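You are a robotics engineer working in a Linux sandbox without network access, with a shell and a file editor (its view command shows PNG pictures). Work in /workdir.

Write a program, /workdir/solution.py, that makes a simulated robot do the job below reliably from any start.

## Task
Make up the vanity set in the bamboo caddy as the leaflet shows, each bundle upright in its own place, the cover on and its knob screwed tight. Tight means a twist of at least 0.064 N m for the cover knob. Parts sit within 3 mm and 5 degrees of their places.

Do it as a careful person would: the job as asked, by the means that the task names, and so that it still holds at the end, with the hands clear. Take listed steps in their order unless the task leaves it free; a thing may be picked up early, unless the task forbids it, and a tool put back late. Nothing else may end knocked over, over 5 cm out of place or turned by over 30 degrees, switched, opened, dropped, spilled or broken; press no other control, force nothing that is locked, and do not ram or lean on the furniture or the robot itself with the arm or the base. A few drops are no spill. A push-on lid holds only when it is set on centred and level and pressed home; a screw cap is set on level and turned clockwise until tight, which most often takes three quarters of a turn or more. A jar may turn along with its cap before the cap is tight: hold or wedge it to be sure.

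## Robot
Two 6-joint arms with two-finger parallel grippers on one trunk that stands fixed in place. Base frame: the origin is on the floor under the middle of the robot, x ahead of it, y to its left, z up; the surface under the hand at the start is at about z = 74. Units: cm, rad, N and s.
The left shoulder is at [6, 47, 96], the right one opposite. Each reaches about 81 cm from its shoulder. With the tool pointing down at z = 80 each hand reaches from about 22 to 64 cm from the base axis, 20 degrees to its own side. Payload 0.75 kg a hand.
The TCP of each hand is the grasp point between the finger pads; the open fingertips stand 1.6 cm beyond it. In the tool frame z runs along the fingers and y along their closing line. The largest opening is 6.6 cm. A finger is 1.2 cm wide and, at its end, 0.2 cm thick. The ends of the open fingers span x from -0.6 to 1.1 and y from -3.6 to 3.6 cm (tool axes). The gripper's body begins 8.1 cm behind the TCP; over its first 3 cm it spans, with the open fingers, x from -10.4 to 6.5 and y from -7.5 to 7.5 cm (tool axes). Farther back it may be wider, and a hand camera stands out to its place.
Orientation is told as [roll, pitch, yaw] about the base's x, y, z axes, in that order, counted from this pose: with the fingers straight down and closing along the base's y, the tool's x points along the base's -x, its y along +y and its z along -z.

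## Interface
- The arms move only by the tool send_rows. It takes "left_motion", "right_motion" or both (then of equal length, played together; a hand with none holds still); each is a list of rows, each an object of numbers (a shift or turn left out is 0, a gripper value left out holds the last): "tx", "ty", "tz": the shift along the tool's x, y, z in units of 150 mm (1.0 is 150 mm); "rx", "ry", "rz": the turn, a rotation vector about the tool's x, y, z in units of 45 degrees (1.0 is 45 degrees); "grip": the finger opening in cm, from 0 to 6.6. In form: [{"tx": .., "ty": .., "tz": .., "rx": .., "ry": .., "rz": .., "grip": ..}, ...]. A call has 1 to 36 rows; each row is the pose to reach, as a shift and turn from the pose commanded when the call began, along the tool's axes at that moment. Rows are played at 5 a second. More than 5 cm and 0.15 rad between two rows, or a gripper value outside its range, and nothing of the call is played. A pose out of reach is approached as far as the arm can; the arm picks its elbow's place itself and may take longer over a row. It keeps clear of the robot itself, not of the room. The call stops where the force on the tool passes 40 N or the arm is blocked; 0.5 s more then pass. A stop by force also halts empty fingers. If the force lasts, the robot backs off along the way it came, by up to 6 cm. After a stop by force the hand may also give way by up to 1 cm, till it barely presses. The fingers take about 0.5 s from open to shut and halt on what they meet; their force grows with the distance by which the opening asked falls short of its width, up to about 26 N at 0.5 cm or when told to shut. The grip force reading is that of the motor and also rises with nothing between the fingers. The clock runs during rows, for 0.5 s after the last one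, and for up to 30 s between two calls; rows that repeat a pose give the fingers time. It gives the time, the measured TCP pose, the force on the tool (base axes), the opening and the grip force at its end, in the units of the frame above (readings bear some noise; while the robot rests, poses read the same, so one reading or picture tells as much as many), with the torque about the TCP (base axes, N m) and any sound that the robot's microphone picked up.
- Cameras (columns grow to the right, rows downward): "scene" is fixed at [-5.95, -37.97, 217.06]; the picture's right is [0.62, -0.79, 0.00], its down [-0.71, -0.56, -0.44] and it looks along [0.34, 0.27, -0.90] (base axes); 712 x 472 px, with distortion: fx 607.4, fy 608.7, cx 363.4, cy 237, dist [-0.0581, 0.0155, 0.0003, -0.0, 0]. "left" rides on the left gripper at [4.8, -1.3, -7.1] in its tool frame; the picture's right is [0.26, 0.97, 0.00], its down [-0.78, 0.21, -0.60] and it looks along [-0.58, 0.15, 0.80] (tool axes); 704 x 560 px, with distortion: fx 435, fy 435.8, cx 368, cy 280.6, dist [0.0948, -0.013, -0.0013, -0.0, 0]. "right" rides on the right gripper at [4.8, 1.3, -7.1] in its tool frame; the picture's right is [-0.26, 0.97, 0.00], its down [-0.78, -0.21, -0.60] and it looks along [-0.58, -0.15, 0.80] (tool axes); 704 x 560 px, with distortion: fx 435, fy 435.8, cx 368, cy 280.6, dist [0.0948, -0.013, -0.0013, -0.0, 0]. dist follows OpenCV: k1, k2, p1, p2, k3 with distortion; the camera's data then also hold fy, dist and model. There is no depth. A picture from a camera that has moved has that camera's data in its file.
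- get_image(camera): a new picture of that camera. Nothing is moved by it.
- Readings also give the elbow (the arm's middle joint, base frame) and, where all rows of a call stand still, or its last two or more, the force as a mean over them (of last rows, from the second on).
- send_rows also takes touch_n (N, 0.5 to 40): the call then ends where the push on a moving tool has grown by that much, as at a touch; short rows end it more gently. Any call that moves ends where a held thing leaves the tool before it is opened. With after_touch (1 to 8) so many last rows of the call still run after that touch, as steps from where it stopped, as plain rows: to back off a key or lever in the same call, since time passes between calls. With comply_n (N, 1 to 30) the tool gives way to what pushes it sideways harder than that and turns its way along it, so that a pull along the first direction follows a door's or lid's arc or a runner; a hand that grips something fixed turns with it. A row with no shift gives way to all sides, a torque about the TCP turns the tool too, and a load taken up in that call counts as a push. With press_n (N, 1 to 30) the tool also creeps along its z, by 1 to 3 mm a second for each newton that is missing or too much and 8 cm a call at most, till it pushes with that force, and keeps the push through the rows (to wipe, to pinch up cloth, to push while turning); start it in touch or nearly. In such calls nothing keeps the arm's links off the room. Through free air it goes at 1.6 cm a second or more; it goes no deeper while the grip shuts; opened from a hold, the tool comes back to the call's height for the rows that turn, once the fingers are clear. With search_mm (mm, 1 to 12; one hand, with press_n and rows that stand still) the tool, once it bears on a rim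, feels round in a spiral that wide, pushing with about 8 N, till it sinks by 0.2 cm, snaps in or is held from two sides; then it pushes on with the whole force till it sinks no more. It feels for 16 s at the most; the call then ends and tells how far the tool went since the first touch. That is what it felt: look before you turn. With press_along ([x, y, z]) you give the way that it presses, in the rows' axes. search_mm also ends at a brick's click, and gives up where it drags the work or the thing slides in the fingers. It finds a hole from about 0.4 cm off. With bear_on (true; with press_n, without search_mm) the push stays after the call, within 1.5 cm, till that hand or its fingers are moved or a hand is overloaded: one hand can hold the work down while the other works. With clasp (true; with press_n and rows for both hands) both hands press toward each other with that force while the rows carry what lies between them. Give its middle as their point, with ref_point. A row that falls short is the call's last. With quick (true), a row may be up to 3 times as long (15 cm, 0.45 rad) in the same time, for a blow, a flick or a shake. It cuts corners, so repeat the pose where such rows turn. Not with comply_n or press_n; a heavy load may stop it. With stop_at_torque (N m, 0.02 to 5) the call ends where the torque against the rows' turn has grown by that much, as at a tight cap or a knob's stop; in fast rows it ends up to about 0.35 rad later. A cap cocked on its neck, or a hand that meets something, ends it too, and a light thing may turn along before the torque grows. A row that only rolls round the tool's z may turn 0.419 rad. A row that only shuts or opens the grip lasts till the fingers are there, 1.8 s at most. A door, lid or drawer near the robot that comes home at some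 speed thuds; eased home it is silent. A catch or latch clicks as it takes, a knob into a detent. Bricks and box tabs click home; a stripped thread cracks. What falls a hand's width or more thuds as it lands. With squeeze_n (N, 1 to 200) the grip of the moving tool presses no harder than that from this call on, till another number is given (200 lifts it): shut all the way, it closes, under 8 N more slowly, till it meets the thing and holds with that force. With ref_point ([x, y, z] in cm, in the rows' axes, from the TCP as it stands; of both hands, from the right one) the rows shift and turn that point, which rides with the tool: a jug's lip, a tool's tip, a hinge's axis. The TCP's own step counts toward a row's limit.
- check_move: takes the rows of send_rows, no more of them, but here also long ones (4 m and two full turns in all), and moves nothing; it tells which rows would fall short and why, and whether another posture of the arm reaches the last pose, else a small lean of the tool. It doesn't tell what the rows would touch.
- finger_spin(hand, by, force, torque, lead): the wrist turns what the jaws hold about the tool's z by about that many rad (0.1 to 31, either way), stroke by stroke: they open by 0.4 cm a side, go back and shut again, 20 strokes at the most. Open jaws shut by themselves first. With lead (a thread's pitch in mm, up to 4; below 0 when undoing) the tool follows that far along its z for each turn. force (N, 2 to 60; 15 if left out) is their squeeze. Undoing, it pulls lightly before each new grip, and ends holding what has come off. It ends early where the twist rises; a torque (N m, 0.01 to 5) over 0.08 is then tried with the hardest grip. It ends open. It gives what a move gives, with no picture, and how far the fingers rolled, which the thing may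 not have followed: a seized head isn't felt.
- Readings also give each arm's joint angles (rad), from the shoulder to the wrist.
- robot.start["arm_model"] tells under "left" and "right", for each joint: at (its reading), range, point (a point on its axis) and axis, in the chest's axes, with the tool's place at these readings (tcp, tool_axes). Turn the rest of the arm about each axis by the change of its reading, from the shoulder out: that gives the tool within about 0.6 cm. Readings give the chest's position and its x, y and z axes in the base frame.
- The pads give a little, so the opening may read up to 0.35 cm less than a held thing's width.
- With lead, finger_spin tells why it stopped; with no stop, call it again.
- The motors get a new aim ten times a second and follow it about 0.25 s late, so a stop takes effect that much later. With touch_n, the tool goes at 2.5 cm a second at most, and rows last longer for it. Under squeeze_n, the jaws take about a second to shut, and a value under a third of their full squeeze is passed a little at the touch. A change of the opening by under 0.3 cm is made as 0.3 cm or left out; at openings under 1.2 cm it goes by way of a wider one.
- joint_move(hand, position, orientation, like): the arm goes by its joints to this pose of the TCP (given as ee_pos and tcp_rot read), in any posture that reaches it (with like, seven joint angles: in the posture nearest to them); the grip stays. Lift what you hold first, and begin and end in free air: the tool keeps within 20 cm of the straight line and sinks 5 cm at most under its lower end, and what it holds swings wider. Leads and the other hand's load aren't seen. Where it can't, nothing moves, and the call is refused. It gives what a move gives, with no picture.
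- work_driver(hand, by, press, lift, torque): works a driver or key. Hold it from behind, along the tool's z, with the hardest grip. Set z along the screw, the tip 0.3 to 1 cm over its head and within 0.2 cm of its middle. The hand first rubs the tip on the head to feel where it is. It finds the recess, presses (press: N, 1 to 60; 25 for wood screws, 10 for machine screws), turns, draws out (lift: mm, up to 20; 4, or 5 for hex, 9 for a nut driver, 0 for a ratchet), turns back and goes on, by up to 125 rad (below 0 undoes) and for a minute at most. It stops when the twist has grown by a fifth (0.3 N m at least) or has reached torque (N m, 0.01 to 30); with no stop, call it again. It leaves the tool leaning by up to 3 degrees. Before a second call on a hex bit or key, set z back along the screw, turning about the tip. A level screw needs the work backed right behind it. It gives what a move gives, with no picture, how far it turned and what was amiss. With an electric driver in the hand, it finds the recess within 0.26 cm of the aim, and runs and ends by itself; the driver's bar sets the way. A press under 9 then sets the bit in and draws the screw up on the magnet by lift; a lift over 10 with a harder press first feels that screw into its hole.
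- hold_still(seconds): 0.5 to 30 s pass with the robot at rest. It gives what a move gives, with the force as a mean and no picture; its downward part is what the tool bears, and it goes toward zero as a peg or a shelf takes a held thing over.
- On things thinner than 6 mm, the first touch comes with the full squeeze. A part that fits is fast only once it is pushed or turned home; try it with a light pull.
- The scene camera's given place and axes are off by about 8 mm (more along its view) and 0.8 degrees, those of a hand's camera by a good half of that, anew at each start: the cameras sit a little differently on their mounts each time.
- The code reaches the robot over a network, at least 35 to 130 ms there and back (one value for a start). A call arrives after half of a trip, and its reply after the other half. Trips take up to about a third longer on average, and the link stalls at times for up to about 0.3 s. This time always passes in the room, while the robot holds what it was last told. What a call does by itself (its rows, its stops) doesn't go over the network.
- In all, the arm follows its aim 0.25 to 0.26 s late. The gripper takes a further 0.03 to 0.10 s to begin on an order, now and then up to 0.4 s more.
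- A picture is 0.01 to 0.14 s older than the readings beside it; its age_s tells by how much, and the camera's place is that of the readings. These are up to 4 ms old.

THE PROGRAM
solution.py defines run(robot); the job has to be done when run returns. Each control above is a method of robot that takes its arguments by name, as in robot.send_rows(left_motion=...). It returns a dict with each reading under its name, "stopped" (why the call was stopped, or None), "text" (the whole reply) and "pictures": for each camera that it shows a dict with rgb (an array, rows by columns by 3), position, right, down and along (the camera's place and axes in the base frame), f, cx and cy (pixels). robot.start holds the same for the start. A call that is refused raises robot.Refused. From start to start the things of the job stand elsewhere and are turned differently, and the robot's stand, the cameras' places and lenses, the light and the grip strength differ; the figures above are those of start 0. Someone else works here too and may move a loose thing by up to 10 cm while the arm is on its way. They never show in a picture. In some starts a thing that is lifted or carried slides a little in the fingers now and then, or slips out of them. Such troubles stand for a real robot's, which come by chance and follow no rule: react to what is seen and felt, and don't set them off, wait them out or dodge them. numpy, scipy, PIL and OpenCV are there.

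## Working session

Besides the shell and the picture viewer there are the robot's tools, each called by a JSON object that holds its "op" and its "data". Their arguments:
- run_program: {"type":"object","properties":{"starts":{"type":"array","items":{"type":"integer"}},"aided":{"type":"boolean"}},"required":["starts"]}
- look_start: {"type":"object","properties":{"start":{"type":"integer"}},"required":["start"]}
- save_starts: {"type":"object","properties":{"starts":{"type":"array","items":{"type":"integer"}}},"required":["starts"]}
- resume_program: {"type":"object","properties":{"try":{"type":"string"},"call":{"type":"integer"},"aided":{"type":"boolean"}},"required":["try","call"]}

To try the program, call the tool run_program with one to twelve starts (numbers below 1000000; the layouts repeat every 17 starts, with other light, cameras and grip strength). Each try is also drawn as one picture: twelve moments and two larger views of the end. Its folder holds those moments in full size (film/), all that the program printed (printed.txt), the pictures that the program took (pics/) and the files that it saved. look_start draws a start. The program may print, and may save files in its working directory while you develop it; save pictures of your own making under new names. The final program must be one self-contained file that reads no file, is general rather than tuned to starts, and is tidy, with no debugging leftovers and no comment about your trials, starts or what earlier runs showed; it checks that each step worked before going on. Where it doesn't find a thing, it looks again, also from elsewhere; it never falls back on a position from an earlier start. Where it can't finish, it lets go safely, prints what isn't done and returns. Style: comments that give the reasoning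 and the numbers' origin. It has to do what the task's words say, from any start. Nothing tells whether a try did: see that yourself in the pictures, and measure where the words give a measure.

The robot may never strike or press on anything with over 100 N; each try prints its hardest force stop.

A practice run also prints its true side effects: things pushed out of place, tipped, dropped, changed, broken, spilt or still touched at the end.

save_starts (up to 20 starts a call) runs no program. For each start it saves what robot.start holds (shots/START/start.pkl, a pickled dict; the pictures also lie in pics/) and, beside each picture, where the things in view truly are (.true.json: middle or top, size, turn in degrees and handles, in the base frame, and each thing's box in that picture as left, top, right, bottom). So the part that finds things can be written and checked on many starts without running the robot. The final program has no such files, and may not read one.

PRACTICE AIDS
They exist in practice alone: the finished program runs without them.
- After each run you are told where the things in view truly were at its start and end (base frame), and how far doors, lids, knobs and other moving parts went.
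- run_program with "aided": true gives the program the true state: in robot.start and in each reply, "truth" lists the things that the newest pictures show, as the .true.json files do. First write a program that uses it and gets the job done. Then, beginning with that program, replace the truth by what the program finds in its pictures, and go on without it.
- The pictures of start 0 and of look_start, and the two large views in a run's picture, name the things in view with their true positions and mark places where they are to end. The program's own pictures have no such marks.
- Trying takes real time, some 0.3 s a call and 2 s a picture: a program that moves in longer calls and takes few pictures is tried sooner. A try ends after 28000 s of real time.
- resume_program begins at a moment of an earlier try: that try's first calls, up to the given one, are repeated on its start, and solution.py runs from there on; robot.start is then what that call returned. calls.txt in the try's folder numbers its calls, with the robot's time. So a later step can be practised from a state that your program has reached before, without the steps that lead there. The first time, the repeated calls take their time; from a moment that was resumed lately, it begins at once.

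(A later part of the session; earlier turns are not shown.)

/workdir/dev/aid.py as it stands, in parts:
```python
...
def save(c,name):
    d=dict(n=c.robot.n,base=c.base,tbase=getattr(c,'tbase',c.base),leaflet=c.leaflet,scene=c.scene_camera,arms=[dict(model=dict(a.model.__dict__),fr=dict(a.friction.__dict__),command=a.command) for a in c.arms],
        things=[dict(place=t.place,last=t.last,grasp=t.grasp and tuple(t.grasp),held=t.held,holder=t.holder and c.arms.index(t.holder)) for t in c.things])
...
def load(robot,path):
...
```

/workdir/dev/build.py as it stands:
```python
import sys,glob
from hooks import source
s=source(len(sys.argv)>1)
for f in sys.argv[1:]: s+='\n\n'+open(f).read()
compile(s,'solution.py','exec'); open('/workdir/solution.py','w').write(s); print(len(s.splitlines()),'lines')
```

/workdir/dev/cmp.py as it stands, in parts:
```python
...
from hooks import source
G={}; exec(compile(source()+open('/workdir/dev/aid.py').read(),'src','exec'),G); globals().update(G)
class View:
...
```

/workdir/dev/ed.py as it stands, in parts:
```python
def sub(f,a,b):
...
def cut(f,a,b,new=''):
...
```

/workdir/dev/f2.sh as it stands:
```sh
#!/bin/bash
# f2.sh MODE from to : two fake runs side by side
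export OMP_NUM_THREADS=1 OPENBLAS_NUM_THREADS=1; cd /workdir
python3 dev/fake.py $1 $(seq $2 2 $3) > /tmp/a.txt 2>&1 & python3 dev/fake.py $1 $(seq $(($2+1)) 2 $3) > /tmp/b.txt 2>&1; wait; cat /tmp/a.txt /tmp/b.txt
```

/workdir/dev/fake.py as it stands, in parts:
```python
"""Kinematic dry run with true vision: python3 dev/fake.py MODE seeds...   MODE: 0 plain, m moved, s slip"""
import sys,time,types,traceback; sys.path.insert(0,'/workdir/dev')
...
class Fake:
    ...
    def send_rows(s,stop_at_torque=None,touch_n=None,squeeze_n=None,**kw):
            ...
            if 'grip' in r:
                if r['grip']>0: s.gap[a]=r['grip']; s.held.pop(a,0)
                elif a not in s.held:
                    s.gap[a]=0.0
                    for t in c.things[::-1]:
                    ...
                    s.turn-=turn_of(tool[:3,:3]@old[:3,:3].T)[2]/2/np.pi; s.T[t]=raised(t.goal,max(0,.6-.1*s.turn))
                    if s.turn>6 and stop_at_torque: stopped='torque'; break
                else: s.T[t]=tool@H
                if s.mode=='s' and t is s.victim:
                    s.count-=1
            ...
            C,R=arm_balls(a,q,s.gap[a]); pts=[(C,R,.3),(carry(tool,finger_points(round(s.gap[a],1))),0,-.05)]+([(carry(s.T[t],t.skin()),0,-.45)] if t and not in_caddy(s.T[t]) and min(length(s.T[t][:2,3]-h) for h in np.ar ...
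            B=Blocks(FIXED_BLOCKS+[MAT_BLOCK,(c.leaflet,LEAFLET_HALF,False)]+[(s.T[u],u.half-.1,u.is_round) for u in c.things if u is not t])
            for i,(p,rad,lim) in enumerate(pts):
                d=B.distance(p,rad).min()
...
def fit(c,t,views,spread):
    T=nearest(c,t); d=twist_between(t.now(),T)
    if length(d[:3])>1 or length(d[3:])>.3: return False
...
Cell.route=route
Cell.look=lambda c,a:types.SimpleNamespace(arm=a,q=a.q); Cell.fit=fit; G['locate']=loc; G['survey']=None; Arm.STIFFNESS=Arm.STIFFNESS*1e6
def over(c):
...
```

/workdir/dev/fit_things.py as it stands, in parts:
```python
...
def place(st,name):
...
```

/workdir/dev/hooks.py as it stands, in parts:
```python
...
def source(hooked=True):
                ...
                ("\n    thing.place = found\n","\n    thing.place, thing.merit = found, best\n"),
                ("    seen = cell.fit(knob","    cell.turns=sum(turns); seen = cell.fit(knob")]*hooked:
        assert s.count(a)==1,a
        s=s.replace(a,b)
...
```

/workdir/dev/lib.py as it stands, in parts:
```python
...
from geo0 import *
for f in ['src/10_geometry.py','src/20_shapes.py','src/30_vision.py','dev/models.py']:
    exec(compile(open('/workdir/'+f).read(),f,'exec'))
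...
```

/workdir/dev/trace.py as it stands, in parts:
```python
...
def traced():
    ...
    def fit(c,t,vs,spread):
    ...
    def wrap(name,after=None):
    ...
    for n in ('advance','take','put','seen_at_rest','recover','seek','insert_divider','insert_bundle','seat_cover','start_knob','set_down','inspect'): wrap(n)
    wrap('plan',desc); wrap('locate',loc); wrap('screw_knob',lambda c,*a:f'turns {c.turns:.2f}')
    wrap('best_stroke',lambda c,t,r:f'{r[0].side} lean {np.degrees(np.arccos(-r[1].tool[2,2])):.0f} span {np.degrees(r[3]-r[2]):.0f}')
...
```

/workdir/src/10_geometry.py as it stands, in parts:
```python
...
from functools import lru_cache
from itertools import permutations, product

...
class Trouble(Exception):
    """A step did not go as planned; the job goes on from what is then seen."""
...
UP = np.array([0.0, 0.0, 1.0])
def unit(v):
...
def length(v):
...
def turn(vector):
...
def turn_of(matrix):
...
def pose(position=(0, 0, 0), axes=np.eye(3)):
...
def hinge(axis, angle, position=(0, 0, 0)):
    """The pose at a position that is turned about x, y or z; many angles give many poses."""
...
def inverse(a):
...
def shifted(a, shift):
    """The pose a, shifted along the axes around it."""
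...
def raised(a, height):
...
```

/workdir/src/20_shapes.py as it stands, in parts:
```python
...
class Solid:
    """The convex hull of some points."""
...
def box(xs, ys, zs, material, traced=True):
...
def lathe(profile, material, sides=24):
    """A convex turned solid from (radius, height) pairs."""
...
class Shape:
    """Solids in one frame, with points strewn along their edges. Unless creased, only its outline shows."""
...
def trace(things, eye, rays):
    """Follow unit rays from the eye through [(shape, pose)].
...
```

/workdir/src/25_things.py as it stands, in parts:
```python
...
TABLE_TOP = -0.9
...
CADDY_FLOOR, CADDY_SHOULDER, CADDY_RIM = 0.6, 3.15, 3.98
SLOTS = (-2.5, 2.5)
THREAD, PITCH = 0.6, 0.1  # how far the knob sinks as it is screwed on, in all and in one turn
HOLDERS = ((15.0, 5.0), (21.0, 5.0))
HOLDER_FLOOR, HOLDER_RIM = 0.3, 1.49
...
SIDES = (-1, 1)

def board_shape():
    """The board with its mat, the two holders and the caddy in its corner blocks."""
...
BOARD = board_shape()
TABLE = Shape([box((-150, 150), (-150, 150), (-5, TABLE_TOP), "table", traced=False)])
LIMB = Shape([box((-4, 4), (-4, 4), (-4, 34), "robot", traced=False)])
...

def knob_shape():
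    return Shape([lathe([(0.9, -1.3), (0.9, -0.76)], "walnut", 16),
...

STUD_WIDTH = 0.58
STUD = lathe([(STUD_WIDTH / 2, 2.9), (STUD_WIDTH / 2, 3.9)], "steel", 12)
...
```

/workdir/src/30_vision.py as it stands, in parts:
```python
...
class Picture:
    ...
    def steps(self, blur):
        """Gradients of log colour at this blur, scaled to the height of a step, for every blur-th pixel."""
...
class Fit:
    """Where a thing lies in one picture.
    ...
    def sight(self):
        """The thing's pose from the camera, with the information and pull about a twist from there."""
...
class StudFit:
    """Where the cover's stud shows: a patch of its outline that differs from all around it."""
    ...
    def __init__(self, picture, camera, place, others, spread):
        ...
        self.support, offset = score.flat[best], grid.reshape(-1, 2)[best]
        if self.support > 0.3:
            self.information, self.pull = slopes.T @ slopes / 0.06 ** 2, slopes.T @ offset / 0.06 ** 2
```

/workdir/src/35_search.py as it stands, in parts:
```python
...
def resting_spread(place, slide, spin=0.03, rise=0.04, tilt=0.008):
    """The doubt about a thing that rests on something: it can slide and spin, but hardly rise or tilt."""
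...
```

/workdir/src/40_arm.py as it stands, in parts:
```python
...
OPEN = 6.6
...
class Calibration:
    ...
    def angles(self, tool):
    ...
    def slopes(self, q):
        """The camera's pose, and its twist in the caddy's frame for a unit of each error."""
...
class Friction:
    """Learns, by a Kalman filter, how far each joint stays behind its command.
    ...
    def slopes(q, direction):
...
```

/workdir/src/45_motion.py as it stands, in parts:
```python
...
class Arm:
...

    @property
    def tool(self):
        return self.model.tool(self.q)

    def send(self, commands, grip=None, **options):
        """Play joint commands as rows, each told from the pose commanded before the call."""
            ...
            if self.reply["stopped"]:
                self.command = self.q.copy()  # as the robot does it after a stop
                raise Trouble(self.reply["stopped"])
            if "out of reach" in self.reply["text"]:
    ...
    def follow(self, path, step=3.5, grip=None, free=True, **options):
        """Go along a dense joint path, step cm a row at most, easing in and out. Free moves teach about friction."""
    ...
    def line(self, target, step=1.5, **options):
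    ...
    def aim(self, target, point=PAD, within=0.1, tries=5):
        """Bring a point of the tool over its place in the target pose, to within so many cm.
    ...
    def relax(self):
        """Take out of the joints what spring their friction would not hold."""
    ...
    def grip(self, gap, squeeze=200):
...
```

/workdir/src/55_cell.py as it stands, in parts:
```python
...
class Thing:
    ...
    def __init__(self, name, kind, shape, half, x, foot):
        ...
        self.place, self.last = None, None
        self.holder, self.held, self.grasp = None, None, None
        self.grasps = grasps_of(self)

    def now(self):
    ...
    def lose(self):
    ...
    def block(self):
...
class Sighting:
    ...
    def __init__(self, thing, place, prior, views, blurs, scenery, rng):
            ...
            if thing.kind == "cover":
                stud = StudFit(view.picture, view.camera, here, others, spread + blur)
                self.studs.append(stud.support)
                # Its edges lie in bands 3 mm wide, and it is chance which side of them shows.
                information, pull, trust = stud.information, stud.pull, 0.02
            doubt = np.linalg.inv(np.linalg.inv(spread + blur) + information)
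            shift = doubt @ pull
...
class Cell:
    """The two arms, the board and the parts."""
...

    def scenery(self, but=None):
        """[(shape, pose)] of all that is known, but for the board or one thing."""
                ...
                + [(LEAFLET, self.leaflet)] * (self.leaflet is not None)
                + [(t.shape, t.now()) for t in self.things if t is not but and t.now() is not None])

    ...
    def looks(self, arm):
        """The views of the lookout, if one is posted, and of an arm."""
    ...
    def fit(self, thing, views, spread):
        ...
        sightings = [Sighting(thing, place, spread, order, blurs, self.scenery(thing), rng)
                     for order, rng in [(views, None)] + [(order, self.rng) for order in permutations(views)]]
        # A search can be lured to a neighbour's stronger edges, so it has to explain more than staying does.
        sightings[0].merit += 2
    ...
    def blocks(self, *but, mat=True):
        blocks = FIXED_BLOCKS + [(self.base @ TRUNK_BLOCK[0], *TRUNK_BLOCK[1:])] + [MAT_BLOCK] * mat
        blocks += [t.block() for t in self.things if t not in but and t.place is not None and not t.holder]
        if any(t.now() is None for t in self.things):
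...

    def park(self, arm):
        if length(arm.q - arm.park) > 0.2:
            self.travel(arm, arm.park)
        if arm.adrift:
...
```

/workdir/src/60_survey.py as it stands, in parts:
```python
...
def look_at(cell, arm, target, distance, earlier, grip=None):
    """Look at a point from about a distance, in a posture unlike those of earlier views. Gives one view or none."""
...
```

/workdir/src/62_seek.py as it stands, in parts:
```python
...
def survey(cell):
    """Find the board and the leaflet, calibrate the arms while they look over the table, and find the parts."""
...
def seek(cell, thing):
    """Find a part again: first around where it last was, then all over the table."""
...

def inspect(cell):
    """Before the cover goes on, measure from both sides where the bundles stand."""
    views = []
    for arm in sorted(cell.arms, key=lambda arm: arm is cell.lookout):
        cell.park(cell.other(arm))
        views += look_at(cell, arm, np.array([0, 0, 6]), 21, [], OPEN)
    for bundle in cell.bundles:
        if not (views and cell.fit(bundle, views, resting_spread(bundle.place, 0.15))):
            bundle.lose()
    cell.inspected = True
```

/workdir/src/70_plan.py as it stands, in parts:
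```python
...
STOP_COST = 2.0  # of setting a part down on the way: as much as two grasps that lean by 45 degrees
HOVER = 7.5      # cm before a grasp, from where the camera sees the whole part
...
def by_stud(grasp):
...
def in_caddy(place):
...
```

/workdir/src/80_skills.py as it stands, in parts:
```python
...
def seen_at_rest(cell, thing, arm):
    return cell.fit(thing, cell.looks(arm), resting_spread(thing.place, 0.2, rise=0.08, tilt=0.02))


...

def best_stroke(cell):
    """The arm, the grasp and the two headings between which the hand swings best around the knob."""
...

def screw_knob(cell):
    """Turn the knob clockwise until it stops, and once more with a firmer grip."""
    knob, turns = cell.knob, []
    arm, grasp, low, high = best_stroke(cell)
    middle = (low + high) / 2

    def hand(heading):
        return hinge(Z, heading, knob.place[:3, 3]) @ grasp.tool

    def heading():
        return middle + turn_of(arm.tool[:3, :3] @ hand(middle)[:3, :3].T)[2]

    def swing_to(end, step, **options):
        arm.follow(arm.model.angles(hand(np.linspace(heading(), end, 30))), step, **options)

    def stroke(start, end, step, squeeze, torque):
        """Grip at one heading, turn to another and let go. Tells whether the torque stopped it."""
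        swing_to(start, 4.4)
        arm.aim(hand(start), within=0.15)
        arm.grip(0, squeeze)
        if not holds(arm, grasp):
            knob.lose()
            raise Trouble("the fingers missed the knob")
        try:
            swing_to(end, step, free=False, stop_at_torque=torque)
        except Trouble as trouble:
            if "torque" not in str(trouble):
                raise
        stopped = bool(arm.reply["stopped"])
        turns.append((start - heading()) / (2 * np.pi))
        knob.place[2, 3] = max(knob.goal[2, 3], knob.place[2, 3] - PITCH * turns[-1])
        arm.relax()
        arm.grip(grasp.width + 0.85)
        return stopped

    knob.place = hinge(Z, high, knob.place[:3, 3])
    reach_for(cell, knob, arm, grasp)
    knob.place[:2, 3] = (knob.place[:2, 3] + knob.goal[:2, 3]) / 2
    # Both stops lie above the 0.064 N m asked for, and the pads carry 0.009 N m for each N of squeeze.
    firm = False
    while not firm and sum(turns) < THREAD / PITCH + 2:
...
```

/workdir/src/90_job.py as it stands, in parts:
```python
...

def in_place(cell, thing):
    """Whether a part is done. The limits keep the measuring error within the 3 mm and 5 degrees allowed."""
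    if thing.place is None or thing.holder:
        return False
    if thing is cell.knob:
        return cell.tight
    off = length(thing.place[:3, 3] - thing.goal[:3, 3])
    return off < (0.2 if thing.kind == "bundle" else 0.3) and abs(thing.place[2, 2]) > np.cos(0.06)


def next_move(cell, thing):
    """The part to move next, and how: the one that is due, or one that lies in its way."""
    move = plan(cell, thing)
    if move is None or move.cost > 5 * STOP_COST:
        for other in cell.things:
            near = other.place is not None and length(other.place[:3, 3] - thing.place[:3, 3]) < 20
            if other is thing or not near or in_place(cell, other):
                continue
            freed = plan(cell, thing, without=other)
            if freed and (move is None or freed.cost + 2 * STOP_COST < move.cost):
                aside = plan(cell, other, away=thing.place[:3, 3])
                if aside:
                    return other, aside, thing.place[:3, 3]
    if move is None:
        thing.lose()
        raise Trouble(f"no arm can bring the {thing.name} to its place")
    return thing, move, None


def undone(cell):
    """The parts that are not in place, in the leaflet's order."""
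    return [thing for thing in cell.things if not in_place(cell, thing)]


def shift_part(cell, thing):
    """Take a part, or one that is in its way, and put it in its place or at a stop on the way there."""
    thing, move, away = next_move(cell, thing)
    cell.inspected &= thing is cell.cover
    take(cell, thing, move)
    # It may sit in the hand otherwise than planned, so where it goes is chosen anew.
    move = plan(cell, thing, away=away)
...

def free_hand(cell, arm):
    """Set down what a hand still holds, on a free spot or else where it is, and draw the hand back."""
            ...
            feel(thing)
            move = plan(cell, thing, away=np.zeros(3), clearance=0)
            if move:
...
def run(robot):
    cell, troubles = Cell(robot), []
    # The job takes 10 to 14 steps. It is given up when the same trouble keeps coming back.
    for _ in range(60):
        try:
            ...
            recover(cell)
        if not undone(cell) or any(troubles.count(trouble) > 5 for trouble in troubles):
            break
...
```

View /tmp/s.png

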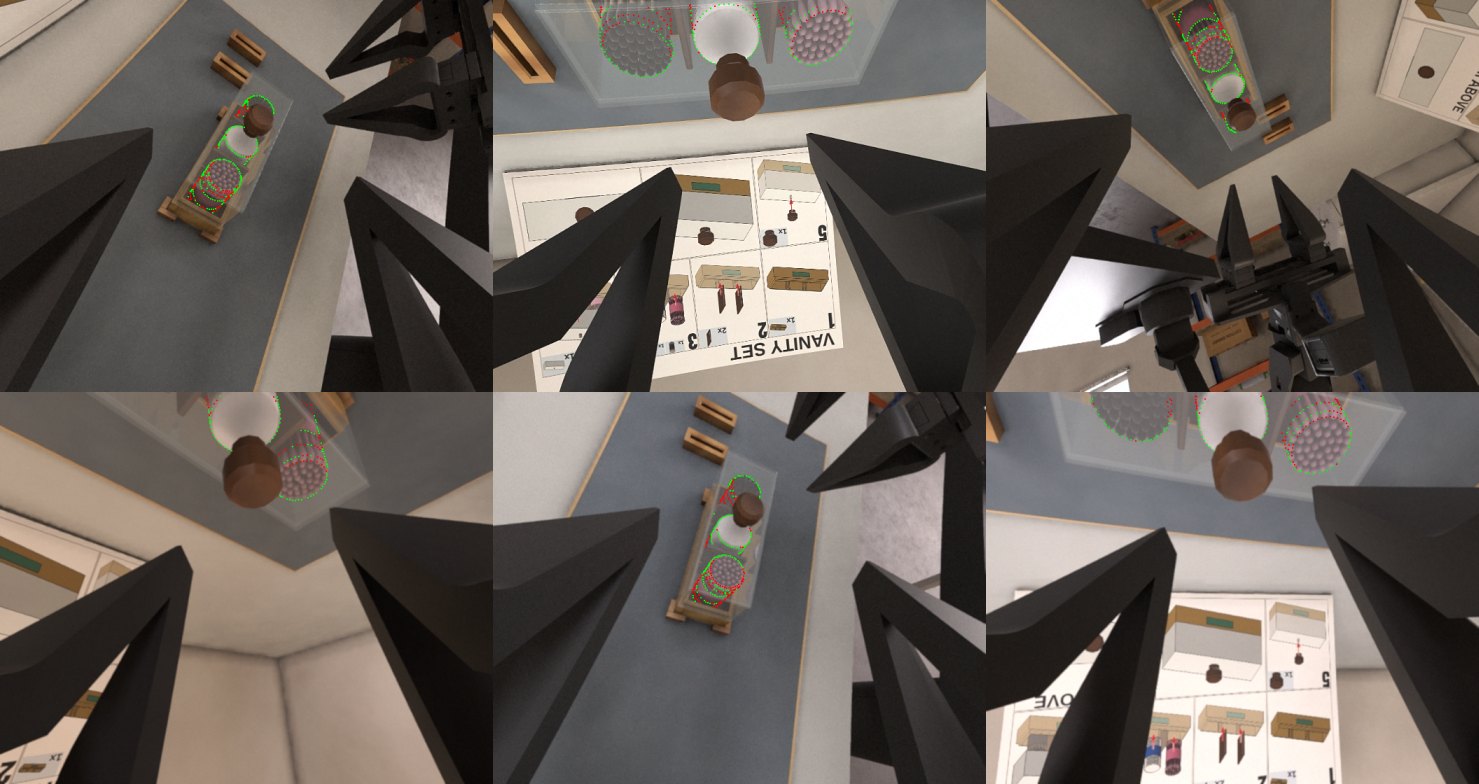

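```bash
cd /workdir; for r in 46 53 40; do for s in l r; do echo "$r $s: $(grep -E "^     #[0-9]+ $s .*q2 2.(09|10|11|12|08) " runs/032_start$r/log.txt | sed 's/ \+/ /g; s/\[ /[/g; s/ F\[.*//; s/ [lr] n[0-9]* q2 [0-9.]* lag//' | head -9 | tr '\n' ' ')"; done; done; python3 - <<'EOF'
import pickle,numpy as np
for s in (52,53):
    d=pickle.load(open(f'/workdir/shots/{s}/start.pkl','rb'))
    for k in ('left','right'): print(s,d[k+'_ee_pos'],d[k+'_tcp_rot'],d[k+'_joint angles'])
EOF
```

```text
46 l:  #1[7 1 4 -16 -6 7]  #9[-6 17 -5 -14 11 9]  #19[3 -5 8 -13 -9 14]  #50[9 -4 5 -20 -9 13]  #134[8 -1 7 -19 -7 17]  #173[14 -3 6 -20 -8 26]  #259[-1 -3 1 -11 -4 2]  #269[-2 -13 9 -6 -4 -1]  #309[4 -10 2 -9 -1 12] 
46 r:  #2[-4 10 1 -14 -1 -4]  #34[18 13 -2 -16 -8 6]  #65[17 6 3 -20 -9 23]  #213[13 14 -4 -15 -3 16]  #246[15 8 -1 -18 -5 15]  #375[22 10 0 -18 -10 23]  #706[-20 -5 21 25 -37 -35] 
53 l:  #1[3 -1 4 -9 -5 5]  #19[8 0 0 -19 -5 17]  #73[5 -3 2 -16 -1 13]  #242[9 -3 2 -20 -5 20]  #304[3 4 -2 -17 -2 12]  #364[2 -2 5 -16 -8 -3]  #394[5 -5 8 -18 -8 2] 
53 r:  #2[5 10 3 -14 1 5]  #34[11 3 9 -16 -10 15]  #113[13 2 6 -15 -4 13]  #166[16 8 2 -17 -7 11]  #307[10 11 1 -15 -2 13]  #332[19 6 6 -19 -5 9]  #586[-5 -17 11 14 -11 -18] 
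40 l:  #1[0 1 3 -7 -6 1]  #5[11 -11 17 -11 -6 13]  #9[13 -3 15 -13 -4 15]  #28[-1 -1 5 -5 -11 12]  #83[2 0 18 -12 -5 15]  #176[11 -4 6 -14 -12 11] 
40 r:  #2[4 5 -6 0 -3 2]  #6[-1 -11 -1 2 -6 -11]  #10[-10 1 12 4 -4 -8]  #43[7 3 -9 4 0 11]  #125[8 -3 1 2 -5 8]  #181[6 -5 0 7 -1 3] 
52 [31.99, 15.23, 102.72] [0.017, 0.012, -0.002] [0.887, 0.19, 0.0, 1.435, 0.0, 1.539, 0.883]
52 [32.02, -15.01, 104.58] [-0.017, 0.014, 0.005] [0.888, 0.195, 0.0, 1.365, 0.0, 1.604, 0.883]
53 [33.58, 10.99, 98.68] [0.019, 0.014, -0.005] [0.918, 0.356, 0.0, 1.33, 0.0, 1.48, 0.911]
53 [29.83, -74.27, 100.66] [0.019, 0.019, -0.003] [-0.852, 0.04, 0.0, 1.7, -0.002, 1.428, -0.848]
```

```bash
cd /workdir; f(){ sed 's/ \+/ /g; s/\[ /[/g; s/ \]/]/g; s/ q2 [0-9.]*//; s/the torque grew.*//' | cut -c1-150; }; grep -E '#5(3[2-9]|4[0-9]|5[0-2]) ' runs/036_start52/log.txt | grep -v WALK | f; grep -B2 -A12 -m1 'stopped' runs/032_start53/log.txt | f
```

```text
 #532 l n20 lag[10 3 -9 -3 10 11] F[-4. 7. -0.] M-0.05 gap 3.65 [0.02 0.07 10.87] 
 #533 l n3 lag[9 5 -12 -3 10 10] F[-4. 6. 1.] M-0.11 gap 2.70 [0.11 0.06 10.85] 
 #534 l n2 lag[9 5 -12 -3 10 10] F[-4. 6. 0.] M-0.1 gap 2.70 [0.11 0.06 10.85] 
 #535 l n21 lag[0 0 0 0 0 0] F[-3. 5. -1.] M-0.06 gap 2.66 [-0.17 0.04 10.89] stopped in row 5 (left hand): 
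 #536 l n1 lag[-2 5 -7 1 12 5] F[-4. 4. -0.] M-0.06 gap 2.66 [-0.12 -0.02 10.95] 
 #537 l n3 lag[-2 7 -7 13 -6 -11] F[3. -3. -0.] M0.02 gap 3.65 [0.06 0.29 11.02] 
 #538 l n8 lag[-8 25 -14 8 1 -12] F[4. -5. -1.] M0.07 gap 3.65 [0.43 -0.05 10.89] 
 #539 l n3 lag[-10 21 -9 9 -1 -10] F[2. -3. -1.] M0.0 gap 3.65 [0.3 -0.17 10.92] 
 #540 l n3 lag[-10 -5 3 8 -1 -8] F[-4. 4. 1.] M0.05 gap 3.65 [0.25 -0.15 10.91] 
 #541 l n3 lag[-9 -6 1 9 -2 -7] F[-4. 4. 1.] M-0.01 gap 3.65 [0.19 -0.03 10.98] 
 #542 l n3 lag[-10 -3 -2 8 -2 -7] F[-4. 4. 0.] M-0.01 gap 3.65 [0.24 -0.02 10.84] 
 #543 l n3 lag[-10 -3 -2 9 -1 -8] F[-2. 2. 1.] M-0.05 gap 3.65 [0.21 -0.04 10.82] 
 #544 l n3 lag[-8 -3 -4 11 3 -10] F[-4. 4. 1.] M0.0 gap 2.66 [0.07 0.06 10.87] 
 #545 l n2 lag[-8 -3 -4 11 3 -10] F[-3. 3. -0.] M0.05 gap 2.66 [0.07 0.06 10.87] 
 #546 l n16 lag[-9 -5 3 5 -10 -9] F[-4. 3. -0.] M0.06 gap 2.66 [0.09 0.07 10.81] 
 #547 l n1 lag[-6 2 -5 4 6 -2] F[-5. 4. -1.] M0.05 gap 2.66 [0.09 0.04 10.82] 
 #548 l n3 lag[-6 2 -5 4 -3 -2] F[-0. 1. 0.] M-0.04 gap 3.65 [0.15 0.19 10.9] 
 #549 l n15 lag[2 -1 -4 1 0 10] F[-4. 6. 0.] M0.01 gap 3.65 [0.14 -0.11 10.71] 
 #550 l n3 lag[0 7 -14 11 5 -3] F[-2. 5. 2.] M-0.09 gap 2.70 [0.16 -0. 10.62] 
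 #551 l n2 lag[0 7 -14 11 5 -3] F[-3. 3. 0.] M-0.08 gap 2.70 [0.16 -0. 10.62] 
 #552 l n21 lag[-9 -2 -4 8 -3 -17] F[-7. 4. 0.] M0.16 gap 2.66 [0. 0.08 10.77] 
 #540 r n3 lag[-4 9 19 -22 -2 -1] F[-5. -4. 1.] M0.02 gap 2.72 [-0.1 -0.09 10.77] 
 #541 r n2 lag[-4 9 19 -22 -2 -1] F[-5. -4. 1.] M0.02 gap 2.72 [-0.1 -0.09 10.77] 
 #542 r n23 lag[0 0 0 0 0 0] F[-2. -1. -0.] M-0.12 gap 2.68 [-0.09 -0.12 10.82] stopped in row 5 (right hand): 
 #543 r n1 lag[-5 15 -1 -7 12 -3] F[-3. -3. -2.] M0.03 gap 2.68 [-0.15 -0.11 11.14] 
 #544 r n3 lag[-5 15 -3 0 12 -3] F[-1. 0. -2.] M0.01 gap 3.56 [-0.28 -0.11 11.26] 
 #545 r n9 lag[-7 21 -12 10 10 -23] F[5. 4. -1.] M0.04 gap 3.56 [-0.64 0.21 12.39] 
 #546 r n6 lag[-7 -6 -9 12 7 -17] F[1. 0. 1.] M0.09 gap 3.56 [-0.63 0.16 12.27] 
 #547 r n6 lag[-6 -5 -10 4 12 -10] F[-3. -1. -0.] M0.04 gap 3.56 [-0.53 0.07 12.07] 
 #548 r n6 lag[-6 -3 -9 8 7 -14] F[1. 1. 0.] M0.07 gap 3.56 [-0.57 0.08 11.93] 
 #549 r n6 lag[-6 -4 -9 4 10 -12] F[-1. -1. 2.] M0.04 gap 3.56 [-0.49 0.07 11.89] 
 #550 r n6 lag[-6 -6 -7 6 3 -12] F[1. 1. 0.] M0.03 gap 3.56 [-0.51 0.13 11.97] 
 #551 r n3 lag[-6 -4 -7 5 4 -12] F[0. -0. 1.] M0.09 gap 2.60 [-0.49 0.11 11.83] 
 #552 r n2 lag[-6 -4 -7 5 4 -12] F[-0. -1. 1.] M0.07 gap 2.60 [-0.49 0.11 11.83] 
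 #553 r n17 lag[0 0 0 0 0 0] F[2. 1. 1.] M-0.01 gap 0.00 [-0.78 0.29 12.55] stopped in row 12 (right hand): the held thing left the tool; the commande
!! stopped in row 12 (right hand): the held thing left the tool; the commanded pose is now the measured one
```

```bash
cd /workdir; cp -r src /tmp/src_before_cap; PYTHONPATH=dev python3 - <<'EOF'
from ed import *
sub('45_motion.py','''                self.command = self.q.copy()  # as the robot does it after a stop
''','''                # The robot now takes the measured pose for its command, so the lag counts from here.
                self.command, self.friction = self.q.copy(), Friction()
''')
cut('25_things.py','def board_shape():','TABLE = Shape','''def caddy_solids():
    """The caddy with its label, the lip for the cover and the ribs beside the slots."""
    solids = [box((-7.4, 7.4), (-2.2, 2.2), (0, CADDY_FLOOR), "bamboo"),
              box((-2.5, 2.5), (-2.92, -2.9), (1.24, 2.66), "label")]
    lip = [(7.4, 2.2, CADDY_SHOULDER), (7.75, 2.54, CADDY_SHOULDER), (7.75, 2.54, 3.76),
           (7.58, 2.38, CADDY_RIM), (7.4, 2.2, CADDY_RIM)]
    flare = [(0.24, 3.6), (0.55, 3.6), (0.41, CADDY_RIM), (0.57, CADDY_RIM)]
    for a in SIDES:
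        solids += [box((-8.1, 8.1), (a * 2.2, a * 2.9), (0, CADDY_SHOULDER), "bamboo"),
                   box((a * 7.4, a * 8.1), (-2.2, 2.2), (0, CADDY_SHOULDER), "bamboo"),
                   Solid([(b * x, a * y, z) for b in SIDES for x, y, z in lip], "bamboo"),
                   Solid([(a * x, b * y, z) for b in SIDES for x, y, z in lip], "bamboo")]
        rib = (a * 1.8, a * 2.2)
        for b, x in product(SIDES, SLOTS):
            solids += [box((x + b * 0.24, x + b * 0.55), rib, (CADDY_FLOOR, 3.6), "bamboo"),
                       Solid([(x + b * u, y, z) for y in rib for u, z in flare], "bamboo")]
    return solids


def board_solids():
    """The board with its mat, the two holders and the blocks around the caddy's corners."""
    solids = [box((-28, 28), (-14, 16), (TABLE_TOP, -0.19), "beech"),
              box((-27.6, 27.6), (-13.6, 15.6), (-0.2, 0), "mat")]
    for a, (x, y) in product(SIDES, HOLDERS):
        solids += [box((x + a * 0.4, x + a * 1.1), (y - 2.8, y + 2.8), (0, HOLDER_RIM), "block"),
                   box((x - 0.4, x + 0.4), (y + a * 2.37, y + a * 2.8), (0, HOLDER_RIM), "block")]
    for a, b in product(SIDES, SIDES):
        solids += [box((a * 8.18, a * 8.76), (b * 1.58, b * 3.56), (0, 0.93), "block"),
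                   box((a * 6.77, a * 8.18), (b * 2.98, b * 3.56), (0, 0.93), "block")]
    return solids


CADDY, BOARD = Shape(caddy_solids()), Shape(board_solids() + caddy_solids())
''')
cut('25_things.py','def knob_shape():','STUD_WIDTH =','''def knob_shape(z=0.0):
    return Shape([lathe([(0.9, z - 1.3), (0.9, z - 0.76)], "walnut", 16),
                  lathe([(0.6, z - 0.76), (0.6, z - 0.5)], "walnut", 16),
                  lathe([(0.6, z - 0.5), (1.38, z - 0.16), (1.38, z + 0.94), (1.09, z + 1.27)], "walnut")], 0.12)


''')
sub('55_cell.py','''        self.holder, self.held, self.grasp = None, None, None
''','''        self.holder, self.held, self.grasp = None, None, None
        self.bearer = self.cap = None  # once they are screwed together: the knob's cover, and the cover's knob
''')
sub('55_cell.py','''                stud = StudFit(view.picture, view.camera, here, others, spread + blur)
                self.studs.append(stud.support)
                # Its edges lie in bands 3 mm wide, and it is chance which side of them shows.
                information, pull, trust = stud.information, stud.pull, 0.02
''','''                stud = (Fit(view.picture, view.camera, thing.cap, here, others, spread + blur, rng) if thing.cap
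                        else StudFit(view.picture, view.camera, here, others, spread + blur))
                self.studs.append(stud.support)
                if stud.support > 0.3:
                    information, pull = stud.information, stud.pull
                trust = 0.02  # its edges lie in bands 3 mm wide, and it is chance which side of them shows
''')
sub('30_vision.py','''        if self.support > 0.3:
            self.information, self.pull = slopes.T''','''        self.information, self.pull = slopes.T''')
sub('55_cell.py','''    def scenery(self, but=None):''','''    def besides(self, *things):
        """The other parts whose poses are known; a knob that is screwed on goes with its cover."""
        return [t for t in self.things if t not in things and (t.bearer or t) not in things and t.now() is not None]

    def scenery(self, but=None):''')
sub('55_cell.py','''[(t.shape, t.now()) for t in self.things if t is not but and t.now() is not None])''','''[(t.shape, t.now()) for t in self.besides(but)])''')
sub('55_cell.py','''[t.block() for t in self.things if t not in but and t.place is not None and not t.holder]''','''[t.block() for t in self.besides(*but) if not t.holder]''')
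sub('55_cell.py','''                     for order, rng in [(views, None)] + [(order, self.rng) for order in permutations(views)]]
''','''                     for order, rng in [(views, None)] + [(views[i:] + views[:i], self.rng) for i in range(len(views))]]
''')
sub('10_geometry.py','import permutations, product','import product')
cut('62_seek.py','def inspect(cell):',None,'''def inspect(cell):
    """Measure from both sides where the bundles stand in the caddy; they show through the cover, if faintly."""
    views, unseen = [], cell.bundles
    for _ in range(3):
        for arm in sorted(cell.arms, key=lambda arm: arm is cell.lookout or cell.parked(arm)):
            cell.park(cell.other(arm))
            for view in look_at(cell, arm, np.array([2 * arm.sign, 0, 6]), 21, views, OPEN):
                # The caddy has 0.8 mm of play on the board, and it is the places in the caddy that count.
                caddy = Fit(view.picture, view.camera, CADDY, np.eye(4), cell.scenery() + view.hands,
                            resting_spread(np.eye(4), 0.06, 0.008, 0.01, 0.001), None)
                view.camera = inverse(caddy.sight()[0])
                views.append(view)
        unseen = [b for b in unseen if not (views and cell.fit(b, views[-2:], resting_spread(b.place, 0.2)))]
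        if not unseen:
            break
    if not in_caddy(cell.cover.place):
        for bundle in unseen:
            bundle.lose()
    cell.inspected = True
''')
sub('55_cell.py','''    def park(self, arm):
        if length(arm.q - arm.park) > 0.2:
''','''    def park(self, arm):
        if not arm.parked:
''')
sub('62_seek.py','cell.parked(arm)','arm.parked')
sub('45_motion.py','''    def send(self, commands''','''    @property
    def parked(self):
        return length(self.q - self.park) < 0.2

    def send(self, commands''')
cut('80_skills.py','def screw_knob(cell):',None,'''def screw_knob(cell):
    """Run the knob down to its last half turn. If it is there already, turn it tight."""
    knob, cover = cell.knob, cell.cover
    arm, grasp, low, high = best_stroke(cell)

    def hand(heading):
        return hinge(Z, heading, knob.place[:3, 3]) @ grasp.tool

    def heading():
        return high - 1 + turn_of(arm.tool[:3, :3] @ hand(high - 1)[:3, :3].T)[2]

    def swing_to(end, step, **options):
        arm.follow(arm.model.angles(hand(np.linspace(heading(), end, 30))), step, **options)

    def stroke(angle, step, squeeze, **options):
        """Swing back, grip, turn clockwise by an angle and let go. Tells whether the torque stopped it."""
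        swing_to(high, 4.4)
        if not any(arm.aim(hand(high), within=within) for within in (0.15, 0.3)):
            raise Trouble("the fingers do not get around the knob")
        arm.grip(0, squeeze)
        if not holds(arm, grasp):
            knob.lose()
            raise Trouble("the fingers missed the knob")
        try:
            swing_to(high - angle, step, free=False, **options)
        except Trouble as trouble:
            if "torque" not in str(trouble):
                raise
        stopped = bool(arm.reply["stopped"])
        knob.place[2, 3] = max(knob.goal[2, 3], knob.place[2, 3] - PITCH * (high - heading()) / (2 * np.pi))
        if not stopped:
            arm.relax()
        arm.grip(grasp.width + 0.85)
        return stopped

    knob.place = hinge(Z, high, knob.place[:3, 3])
    reach_for(cell, knob, arm, grasp)
    knob.place[:2, 3] = (knob.place[:2, 3] + knob.goal[:2, 3]) / 2
    cell.inspected = firm = False
    # The pads carry 0.009 N m for each N of squeeze: at 7 N they slip before it is tight, at 18 N well after.
    if knob.bearer:
        # The joints' friction can feign one stop, so a second one has to follow at once.
        firm = any(all(stroke(angle, step, 18, stop_at_torque=TIGHT) for angle, step in ((high - low, 4.0), (0.6, 2.0)))
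                   for _ in np.arange(0, 4 * np.pi, high - low))
    else:
        way = 2 * np.pi * (min(THREAD, knob.place[2, 3] - knob.goal[2, 3]) / PITCH - 0.5)
        for done in np.arange(0, way - 0.3, high - low):
            stroke(min(high - low, way - done), 4.0, 7)
    arm.line(arm.tool @ pose((0, 0, -HOVER)), 1.0)
    if not cell.fit(knob, cell.looks(arm), resting_spread(knob.place, 0.08, rise=0.3)):
        knob.lose()
    if knob.place is None or knob.place[2, 3] > knob.goal[2, 3] + 0.2:
        raise Trouble("the knob has not gone down its thread")
    cell.tight, knob.bearer, knob.held = firm, cover, pose((knob.place[2, 3] - cover.goal[2, 3]) * UP)
    cover.cap, cover.grasps = knob_shape(knob.held[2, 3]), [g for g in cover.grasps if not by_stud(g)]
''')
sub('80_skills.py','''def best_stroke(cell):''','''TIGHT = 0.08  # N m; a quarter over what is asked, for the error of the reckoned torque


def best_stroke(cell):''')
cut('90_job.py','def in_place(','def free_hand','''def in_place(cell, thing):
    """Whether a part is done. The limits keep the measuring error within the 3 mm and 5 degrees allowed."""
    if thing.place is None or thing.holder:
        return False
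    if thing is cell.knob:
        return cell.tight
    # Dividers and cover are held by their fit. The bundles stand free, and get less leeway while they can be reached.
    limit = 0.3 if thing.kind != "bundle" else 0.25 if cell.covered else 0.2
    return length(thing.place[:3, 3] - thing.goal[:3, 3]) < limit and abs(thing.place[2, 2]) > np.cos(0.06)


def next_move(cell, thing):
    """The part to move next, its move and the detour asked of it: the part that is due, or one in its way."""
    detour = {}
    if cell.covered and thing not in (cell.cover, cell.knob):
        thing, detour = cell.cover, ANY_SPOT
    move = plan(cell, thing, **detour)
    if not detour and (move is None or move.cost > 5 * STOP_COST):
        for other in cell.besides(thing):
            if length(other.place[:3, 3] - thing.place[:3, 3]) > 20 or in_place(cell, other) or other.bearer:
                continue
            freed = plan(cell, thing, without=other)
            if freed and (move is None or freed.cost + 2 * STOP_COST < move.cost):
                aside = plan(cell, other, away=thing.place[:3, 3])
                if aside:
                    return other, aside, {"away": thing.place[:3, 3]}
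    if move is None:
        thing.lose()
        raise Trouble(f"no arm can move the {thing.name} as needed")
    return thing, move, detour


def undone(cell):
    """The parts that are not in place, in the leaflet's order."""
    return [thing for thing in cell.things if not in_place(cell, thing)]


def shift_part(cell, thing):
    """Take a part, or one that is in its way, and put it in its place or at a stop on the way there."""
    thing, move, detour = next_move(cell, thing)
    cell.inspected &= thing in (cell.cover, cell.knob) and not cell.tight
    take(cell, thing, move)
    # It may sit in the hand otherwise than planned, so where it goes is chosen anew.
    move = plan(cell, thing, **detour)
    if move is None:
        raise Trouble(f"the {thing.name} cannot be set down as it is held")
    put(cell, thing, move)


def advance(cell):
    """Do the next step, as it follows from what is known of the table."""
    knob, cover = cell.knob, cell.cover
    if knob.bearer and cover.place is not None:
        knob.place = cover.place @ knob.held
    due, lost = (undone(cell) + [knob])[0], [thing for thing in cell.things if thing.place is None]
    if not cell.surveyed:
        survey(cell)
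    elif lost:
        seek(cell, lost[0])
    elif due in (cover, knob) and not cell.inspected:
        inspect(cell)  # a jolt can shift the bundles, even while the knob is screwed on
    elif due is knob and (knob.bearer or on_stud(knob, knob.place)):
        screw_knob(cell)
    else:
        shift_part(cell, due)


''')
sub('90_job.py','plan(cell, thing, away=np.zeros(3), clearance=0)','plan(cell, thing, **ANY_SPOT)')
sub('90_job.py','def in_place(','''ANY_SPOT = {"away": np.zeros(3), "clearance": 0}


def in_place(''')
sub('90_job.py','if not undone(cell) or any(','if (cell.inspected and not undone(cell)) or any(')
sub('90_job.py','The job takes 10 to 14 steps.','The job takes 13 to 20 steps.')
sub('90_job.py','range(60)','range(70)')
sub('55_cell.py','''    def besides(self''','''    @property
    def covered(self):
        return self.cover.place is not None and in_caddy(self.cover.place)

    def besides(self''')
sub('62_seek.py','if not in_caddy(cell.cover.place):','if not cell.covered:')
sub('dev/hooks.py',''',
                ("    seen = cell.fit(knob","    cell.turns=sum(turns); seen = cell.fit(knob")]''',']')
sub('dev/trace.py',"wrap('screw_knob',lambda c,*a:f'turns {c.turns:.2f}')","wrap('screw_knob',lambda c,*a:f'tight {c.tight}')")
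sub('dev/aid.py',"d=dict(n=c.robot.n,","d=dict(n=c.robot.n,capped=bool(c.knob.bearer),tight=c.tight,")
sub('dev/aid.py',"    return c\ndef show","    if d.get('capped'): c.tight=d['tight']; c.knob.bearer=c.cover; c.cover.cap=knob_shape(c.knob.held[2,3]); c.cover.grasps=[g for g in c.cover.grasps if not by_stud(g)]\n    return c\ndef show")
sub('dev/fake.py',"Cell.look=lambda c,a:types.SimpleNamespace(arm=a,q=a.q)","G['Fit']=lambda *a:types.SimpleNamespace(sight=lambda:[np.eye(4)]); Cell.look=lambda c,a:types.SimpleNamespace(arm=a,q=a.q,picture=None,camera=None,hands=[])")
sub('dev/fake.py',"                    if s.turn>6 and stop_at_torque","                    if s.mode=='j' and s.turn>(2,5.7)[s.count%2]: s.mode=''; b=c.bundles[s.count%3]; s.T[b]=shifted(b.goal,np.array([.2,.3,0])); s.notes.append('jolt%.1f'%s.turn)\n                    if s.turn>6 and stop_at_torque")
sub('dev/fake.py',"                else: s.T[t]=tool@H\n","                else:\n                    if t is c.cover and s.turn>1: s.T[c.knob]=tool@H@inverse(s.T[t])@s.T[c.knob]\n                    s.T[t]=tool@H\n")
sub('dev/fake.py',"for u in c.things if u is not t])\n            for i","for u in c.things if u is not t and (u.bearer or u) is not t])\n            for i")
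EOF
export OMP_NUM_THREADS=1 OPENBLAS_NUM_THREADS=1; python3 dev/lint.py | tail -15; time dev/f2.sh j 0 16; grep -B1 -A1 -m1 stopped runs/032_start46/log.txt | cut -c1-190
```

```text
long 10
0 jolt5.7 | the knob has not gone down its thread; OK  [901s 15s]
2 glide3.7 jolt5.7 | the knob has not gone down its thread; OK  [972s 12s]
4 glide3.0 jolt2.0 | the knob has not gone down its thread; no clear way for the right arm; no arm can move the cover as needed x6; Not done: pink bundle, cover, knob.  [683s 16s]
6 glide3.0 jolt5.7 | the knob has not gone down its thread; OK  [924s 17s]
8 jolt2.0 | the knob has not gone down its thread; no clear way for the left arm x2; no arm can move the cover as needed x6; Not done: pad stack, cover, knob.  [762s 16s]
10 jolt5.7 | the knob has not gone down its thread; OK  [921s 9s]
12 glide3.7 jolt5.7 | the knob has not gone down its thread; OK  [995s 14s]
14 jolt5.7 | the knob has not gone down its thread; OK  [940s 18s]
16 glide3.0 jolt2.0 | the knob has not gone down its thread; no clear way for the right arm; no arm can move the cover as needed x6; Not done: black bundle, cover, knob. {'finger@put:cover': -0.1} [717s 38s]
1 glide3.7 jolt2.0 | the knob has not gone down its thread; no clear way for the left arm; no arm can move the cover as needed x6; Not done: pink bundle, cover, knob.  [769s 16s]
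3 jolt2.0 | the knob has not gone down its thread; no clear way for the left arm; no arm can move the cover as needed x6; Not done: pink bundle, cover, knob. {'finger@put:cover': -0.1, 'bulk@put:cover': 0.3} [631s 14s]
5 jolt2.0 | the knob has not gone down its thread; no clear way for the left arm; no arm can move the cover as needed x6; Not done: pink bundle, cover, knob. {'finger@put:cover': -0.1} [630s 13s]
7 jolt5.7 | the knob has not gone down its thread; OK  [834s 7s]
9 glide3.7 jolt5.7 | the knob has not gone down its thread; OK  [998s 13s]
11 jolt2.0 | the knob has not gone down its thread; no clear way for the left arm x2; no arm can move the cover as needed x6; Not done: black bundle, cover, knob. {'finger@put:cover': -0.1} [643s 13s]
13 jolt5.7 | the knob has not gone down its thread; OK  [840s 8s]
15 jolt2.0 | the knob has not gone down its thread; no clear way for the left arm x2; no arm can move the cover as needed x6; Not done: black bundle, cover, knob.  [638s 14s]
== set_down pad stack #255 t485
     #256 l n29 q2 1.25 lag[0 0 0 0 0 0] F[-1.  1.  1.] M-0.01 gap 2.24 [-11.94  -9.98   6.29] tilt(-0.5,-0.1) yaw -29.9 stopped in row 29 (left hand): the held thing left the tool; the comm
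!! stopped in row 29 (left hand): the held thing left the tool; the commanded pose is now the measured one
real	2m36.236s
user	4m13.097s
sys	0m0.428s
```

```bash
cd /workdir; PYTHONPATH=dev python3 - <<'EOF'
from ed import *
sub('90_job.py','''    elif due in (cover, knob) and not cell.inspected:
''','''    elif not knob.bearer and on_stud(knob, knob.place):
        screw_knob(cell)
    elif due in (cover, knob) and not cell.inspected:
''')
sub('90_job.py','''due is knob and (knob.bearer or on_stud(knob, knob.place)):''','''due is knob and knob.bearer:''')
sub('dev/fake.py',"s.gap[a]=r['grip']; s.held.pop(a,0)","\n                    s.gap[a]=r['grip']\n                    if s.held.pop(a,[0])[0] is c.knob and not s.turn and on_stud(c.knob,s.T[c.knob]): s.T[c.knob]=raised(c.knob.goal,.6)")
EOF
export OMP_NUM_THREADS=1 OPENBLAS_NUM_THREADS=1; dev/f2.sh j 1 4; grep -B2 -A1 'torque grew' runs/032_start46/log.txt | head -4 | sed 's/ \+/ /g' | cut -c1-140; python3 dev/build.py dev/aid.py dev/trace.py
```

```text
1 glide3.7 jolt2.0 | the knob has not gone down its thread; OK  [950s 11s]
3 jolt2.0 | the knob has not gone down its thread; OK  [797s 7s]
2 glide3.7 jolt5.7 | the knob has not gone down its thread; OK  [952s 11s]
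4 glide3.0 jolt2.0 | the knob has not gone down its thread; OK  [855s 9s]
 #604 r n3 q2 0.84 lag[ 3 27 -23 -31 12 10] F[ 0. -0. 1.] M-0.03 gap 2.67 [-0.05 0.11 10.74] 
 #605 r n2 q2 0.84 lag[ 3 27 -23 -31 12 10] F[-1. -0. 1.] M-0.05 gap 2.67 [-0.05 0.11 10.74] 
 #606 r n21 q2 1.21 lag[0 0 0 0 0 0] F[2. 2. 0.] M-0.15 gap 2.67 [-0.09 0. 10.7 ] stopped in row 11 (right hand): the torque grew by the amo
 #607 r n1 q2 1.22 lag[-3 20 1 -5 -1 -8] F[ 6. 4. -2.] M0.0 gap 2.67 [-0.18 -0.01 10.69] 
2486 lines
```

```bash
cd /workdir; export OMP_NUM_THREADS=1 OPENBLAS_NUM_THREADS=1; sed "s/^    T=nearest(c,t); d=twist_between(t.now(),T)/&\n    if t is c.knob: print(c.robot.turn,T[:3,3],t.now()[:3,3])/" dev/fake.py > /tmp/fk.py; python3 /tmp/fk.py 0 3
```

```text
0 [ 15.32 -12.42   1.3 ] [ 15.32 -12.42   1.3 ]
0 [ 15.32 -12.42   1.3 ] [ 15.32 -12.42   1.3 ]
7.572940972666226e-18 [ 0.   0.  12.5] [ 0.  -0.  12.5]
7.572940972666226e-18 [-0.   -0.01 11.7 ] [-0.   -0.01 11.7 ]
7.572940972666226e-18 [-0.01 -0.01 10.6 ] [-0.01 -0.01 10.6 ]
7.572940972666226e-18 [-0.01 -0.01 10.6 ] [-0.01 -0.01 10.9 ]
7.572940972666226e-18 [-0.01 -0.01 10.6 ] [-0.01 -0.01 10.6 ]
7.572940972666226e-18 [-0.01 -0.01 10.6 ] [-0.01 -0.01 10.6 ]
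2.496168504692291 [ 0.    0.   10.65] [-0.01 -0.01 10.35]
2.496168504692291 [ 0.    0.   10.65] [ 0.    0.   10.65]
2.496168504692291 [ 0.    0.   10.65] [ 0.    0.   10.65]
5.499999979661292 [ 0.    0.   10.35] [ 0.    0.   10.35]
5.499999979661292 [ 0.    0.   10.35] [ 0.   -0.   10.25]
5.499999979661292 [ 0.    0.   10.35] [ 0.    0.   10.35]
6.008464877599907 [ 0.   0.  10.3] [ 0.   0.  10.3]
3 | the knob has not gone down its thread; OK  [663s 5s]
```

```bash
cd /workdir; sed -i 's/and not s.turn and/and s.turn<1e-6 and/' dev/fake.py; cat > dev/force.py <<'EOF'
inspect0=inspect; FORCED=[]
def inspect(c):
    inspect0(c)
    if c.knob.bearer and not FORCED:
        FORCED.append(1); b=c.bundles[0]
        if all(in_place(c,t) for t in c.bundles): b.place=shifted(b.goal,.27*unit((b.place-b.goal)[:3,3]*(1,1,0)))
EOF
python3 dev/build.py dev/aid.py dev/force.py dev/trace.py
```

```text
2494 lines
```

{"op": "resume_program", "data": {"try": "032_start52", "call": 380, "aided": true}}

```text
start 52: the program ran to its end; ended at 1367 s after 321 calls; force stops 0; side effects: none; picture: runs/039_start52/film.png
truly, at the start (base frame, cm): divider middle [54.2, -13.2, 78.5], turned -96.0 degrees; divider middle [53.5, -19.1, 78.5], turned -96.0 degrees; pink swab bundle middle [44.3, 18.2, 78.6], turned 120.0 degrees; blue banded pad stack middle [74.1, 18.7, 75.8], turned 85.0 degrees; black swab bundle middle [37.9, 10.5, 78.6], turned -63.0 degrees; clear cover middle [65.0, -7.1, 78.3], turned 89.0 degrees; cover knob middle [39.9, -15.6, 76.2], turned 145.0 degrees; bamboo caddy middle [50.9, 2.3, 76.9], turned -96.0 degrees; vanity set kitting board middle [51.9, 2.2, 75.2], turned -96.0 degrees
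truly, at the end (base frame, cm): divider middle [50.7, -0.2, 78.8], turned -96.0 degrees; divider middle [51.2, 4.8, 78.8], turned -96.0 degrees; pink swab bundle middle [51.4, 7.4, 79.2], turned 34.0 degrees; blue banded pad stack middle [50.9, 2.4, 78.9], turned 109.0 degrees; black swab bundle middle [50.3, -2.4, 79.2], turned -54.0 degrees; clear cover middle [50.9, 2.4, 81.5], turned 84.0 degrees; cover knob middle [50.9, 2.4, 85.2], turned 99.0 degrees
The vanity set is made up.
['pin -0,-0/34', 'blu 0,0/109', 'bla -2,-1/-54']
calls 700 robot 1367s real 1337s cpu 24 {'send_rows': 1263, 'get_image': 52}
```

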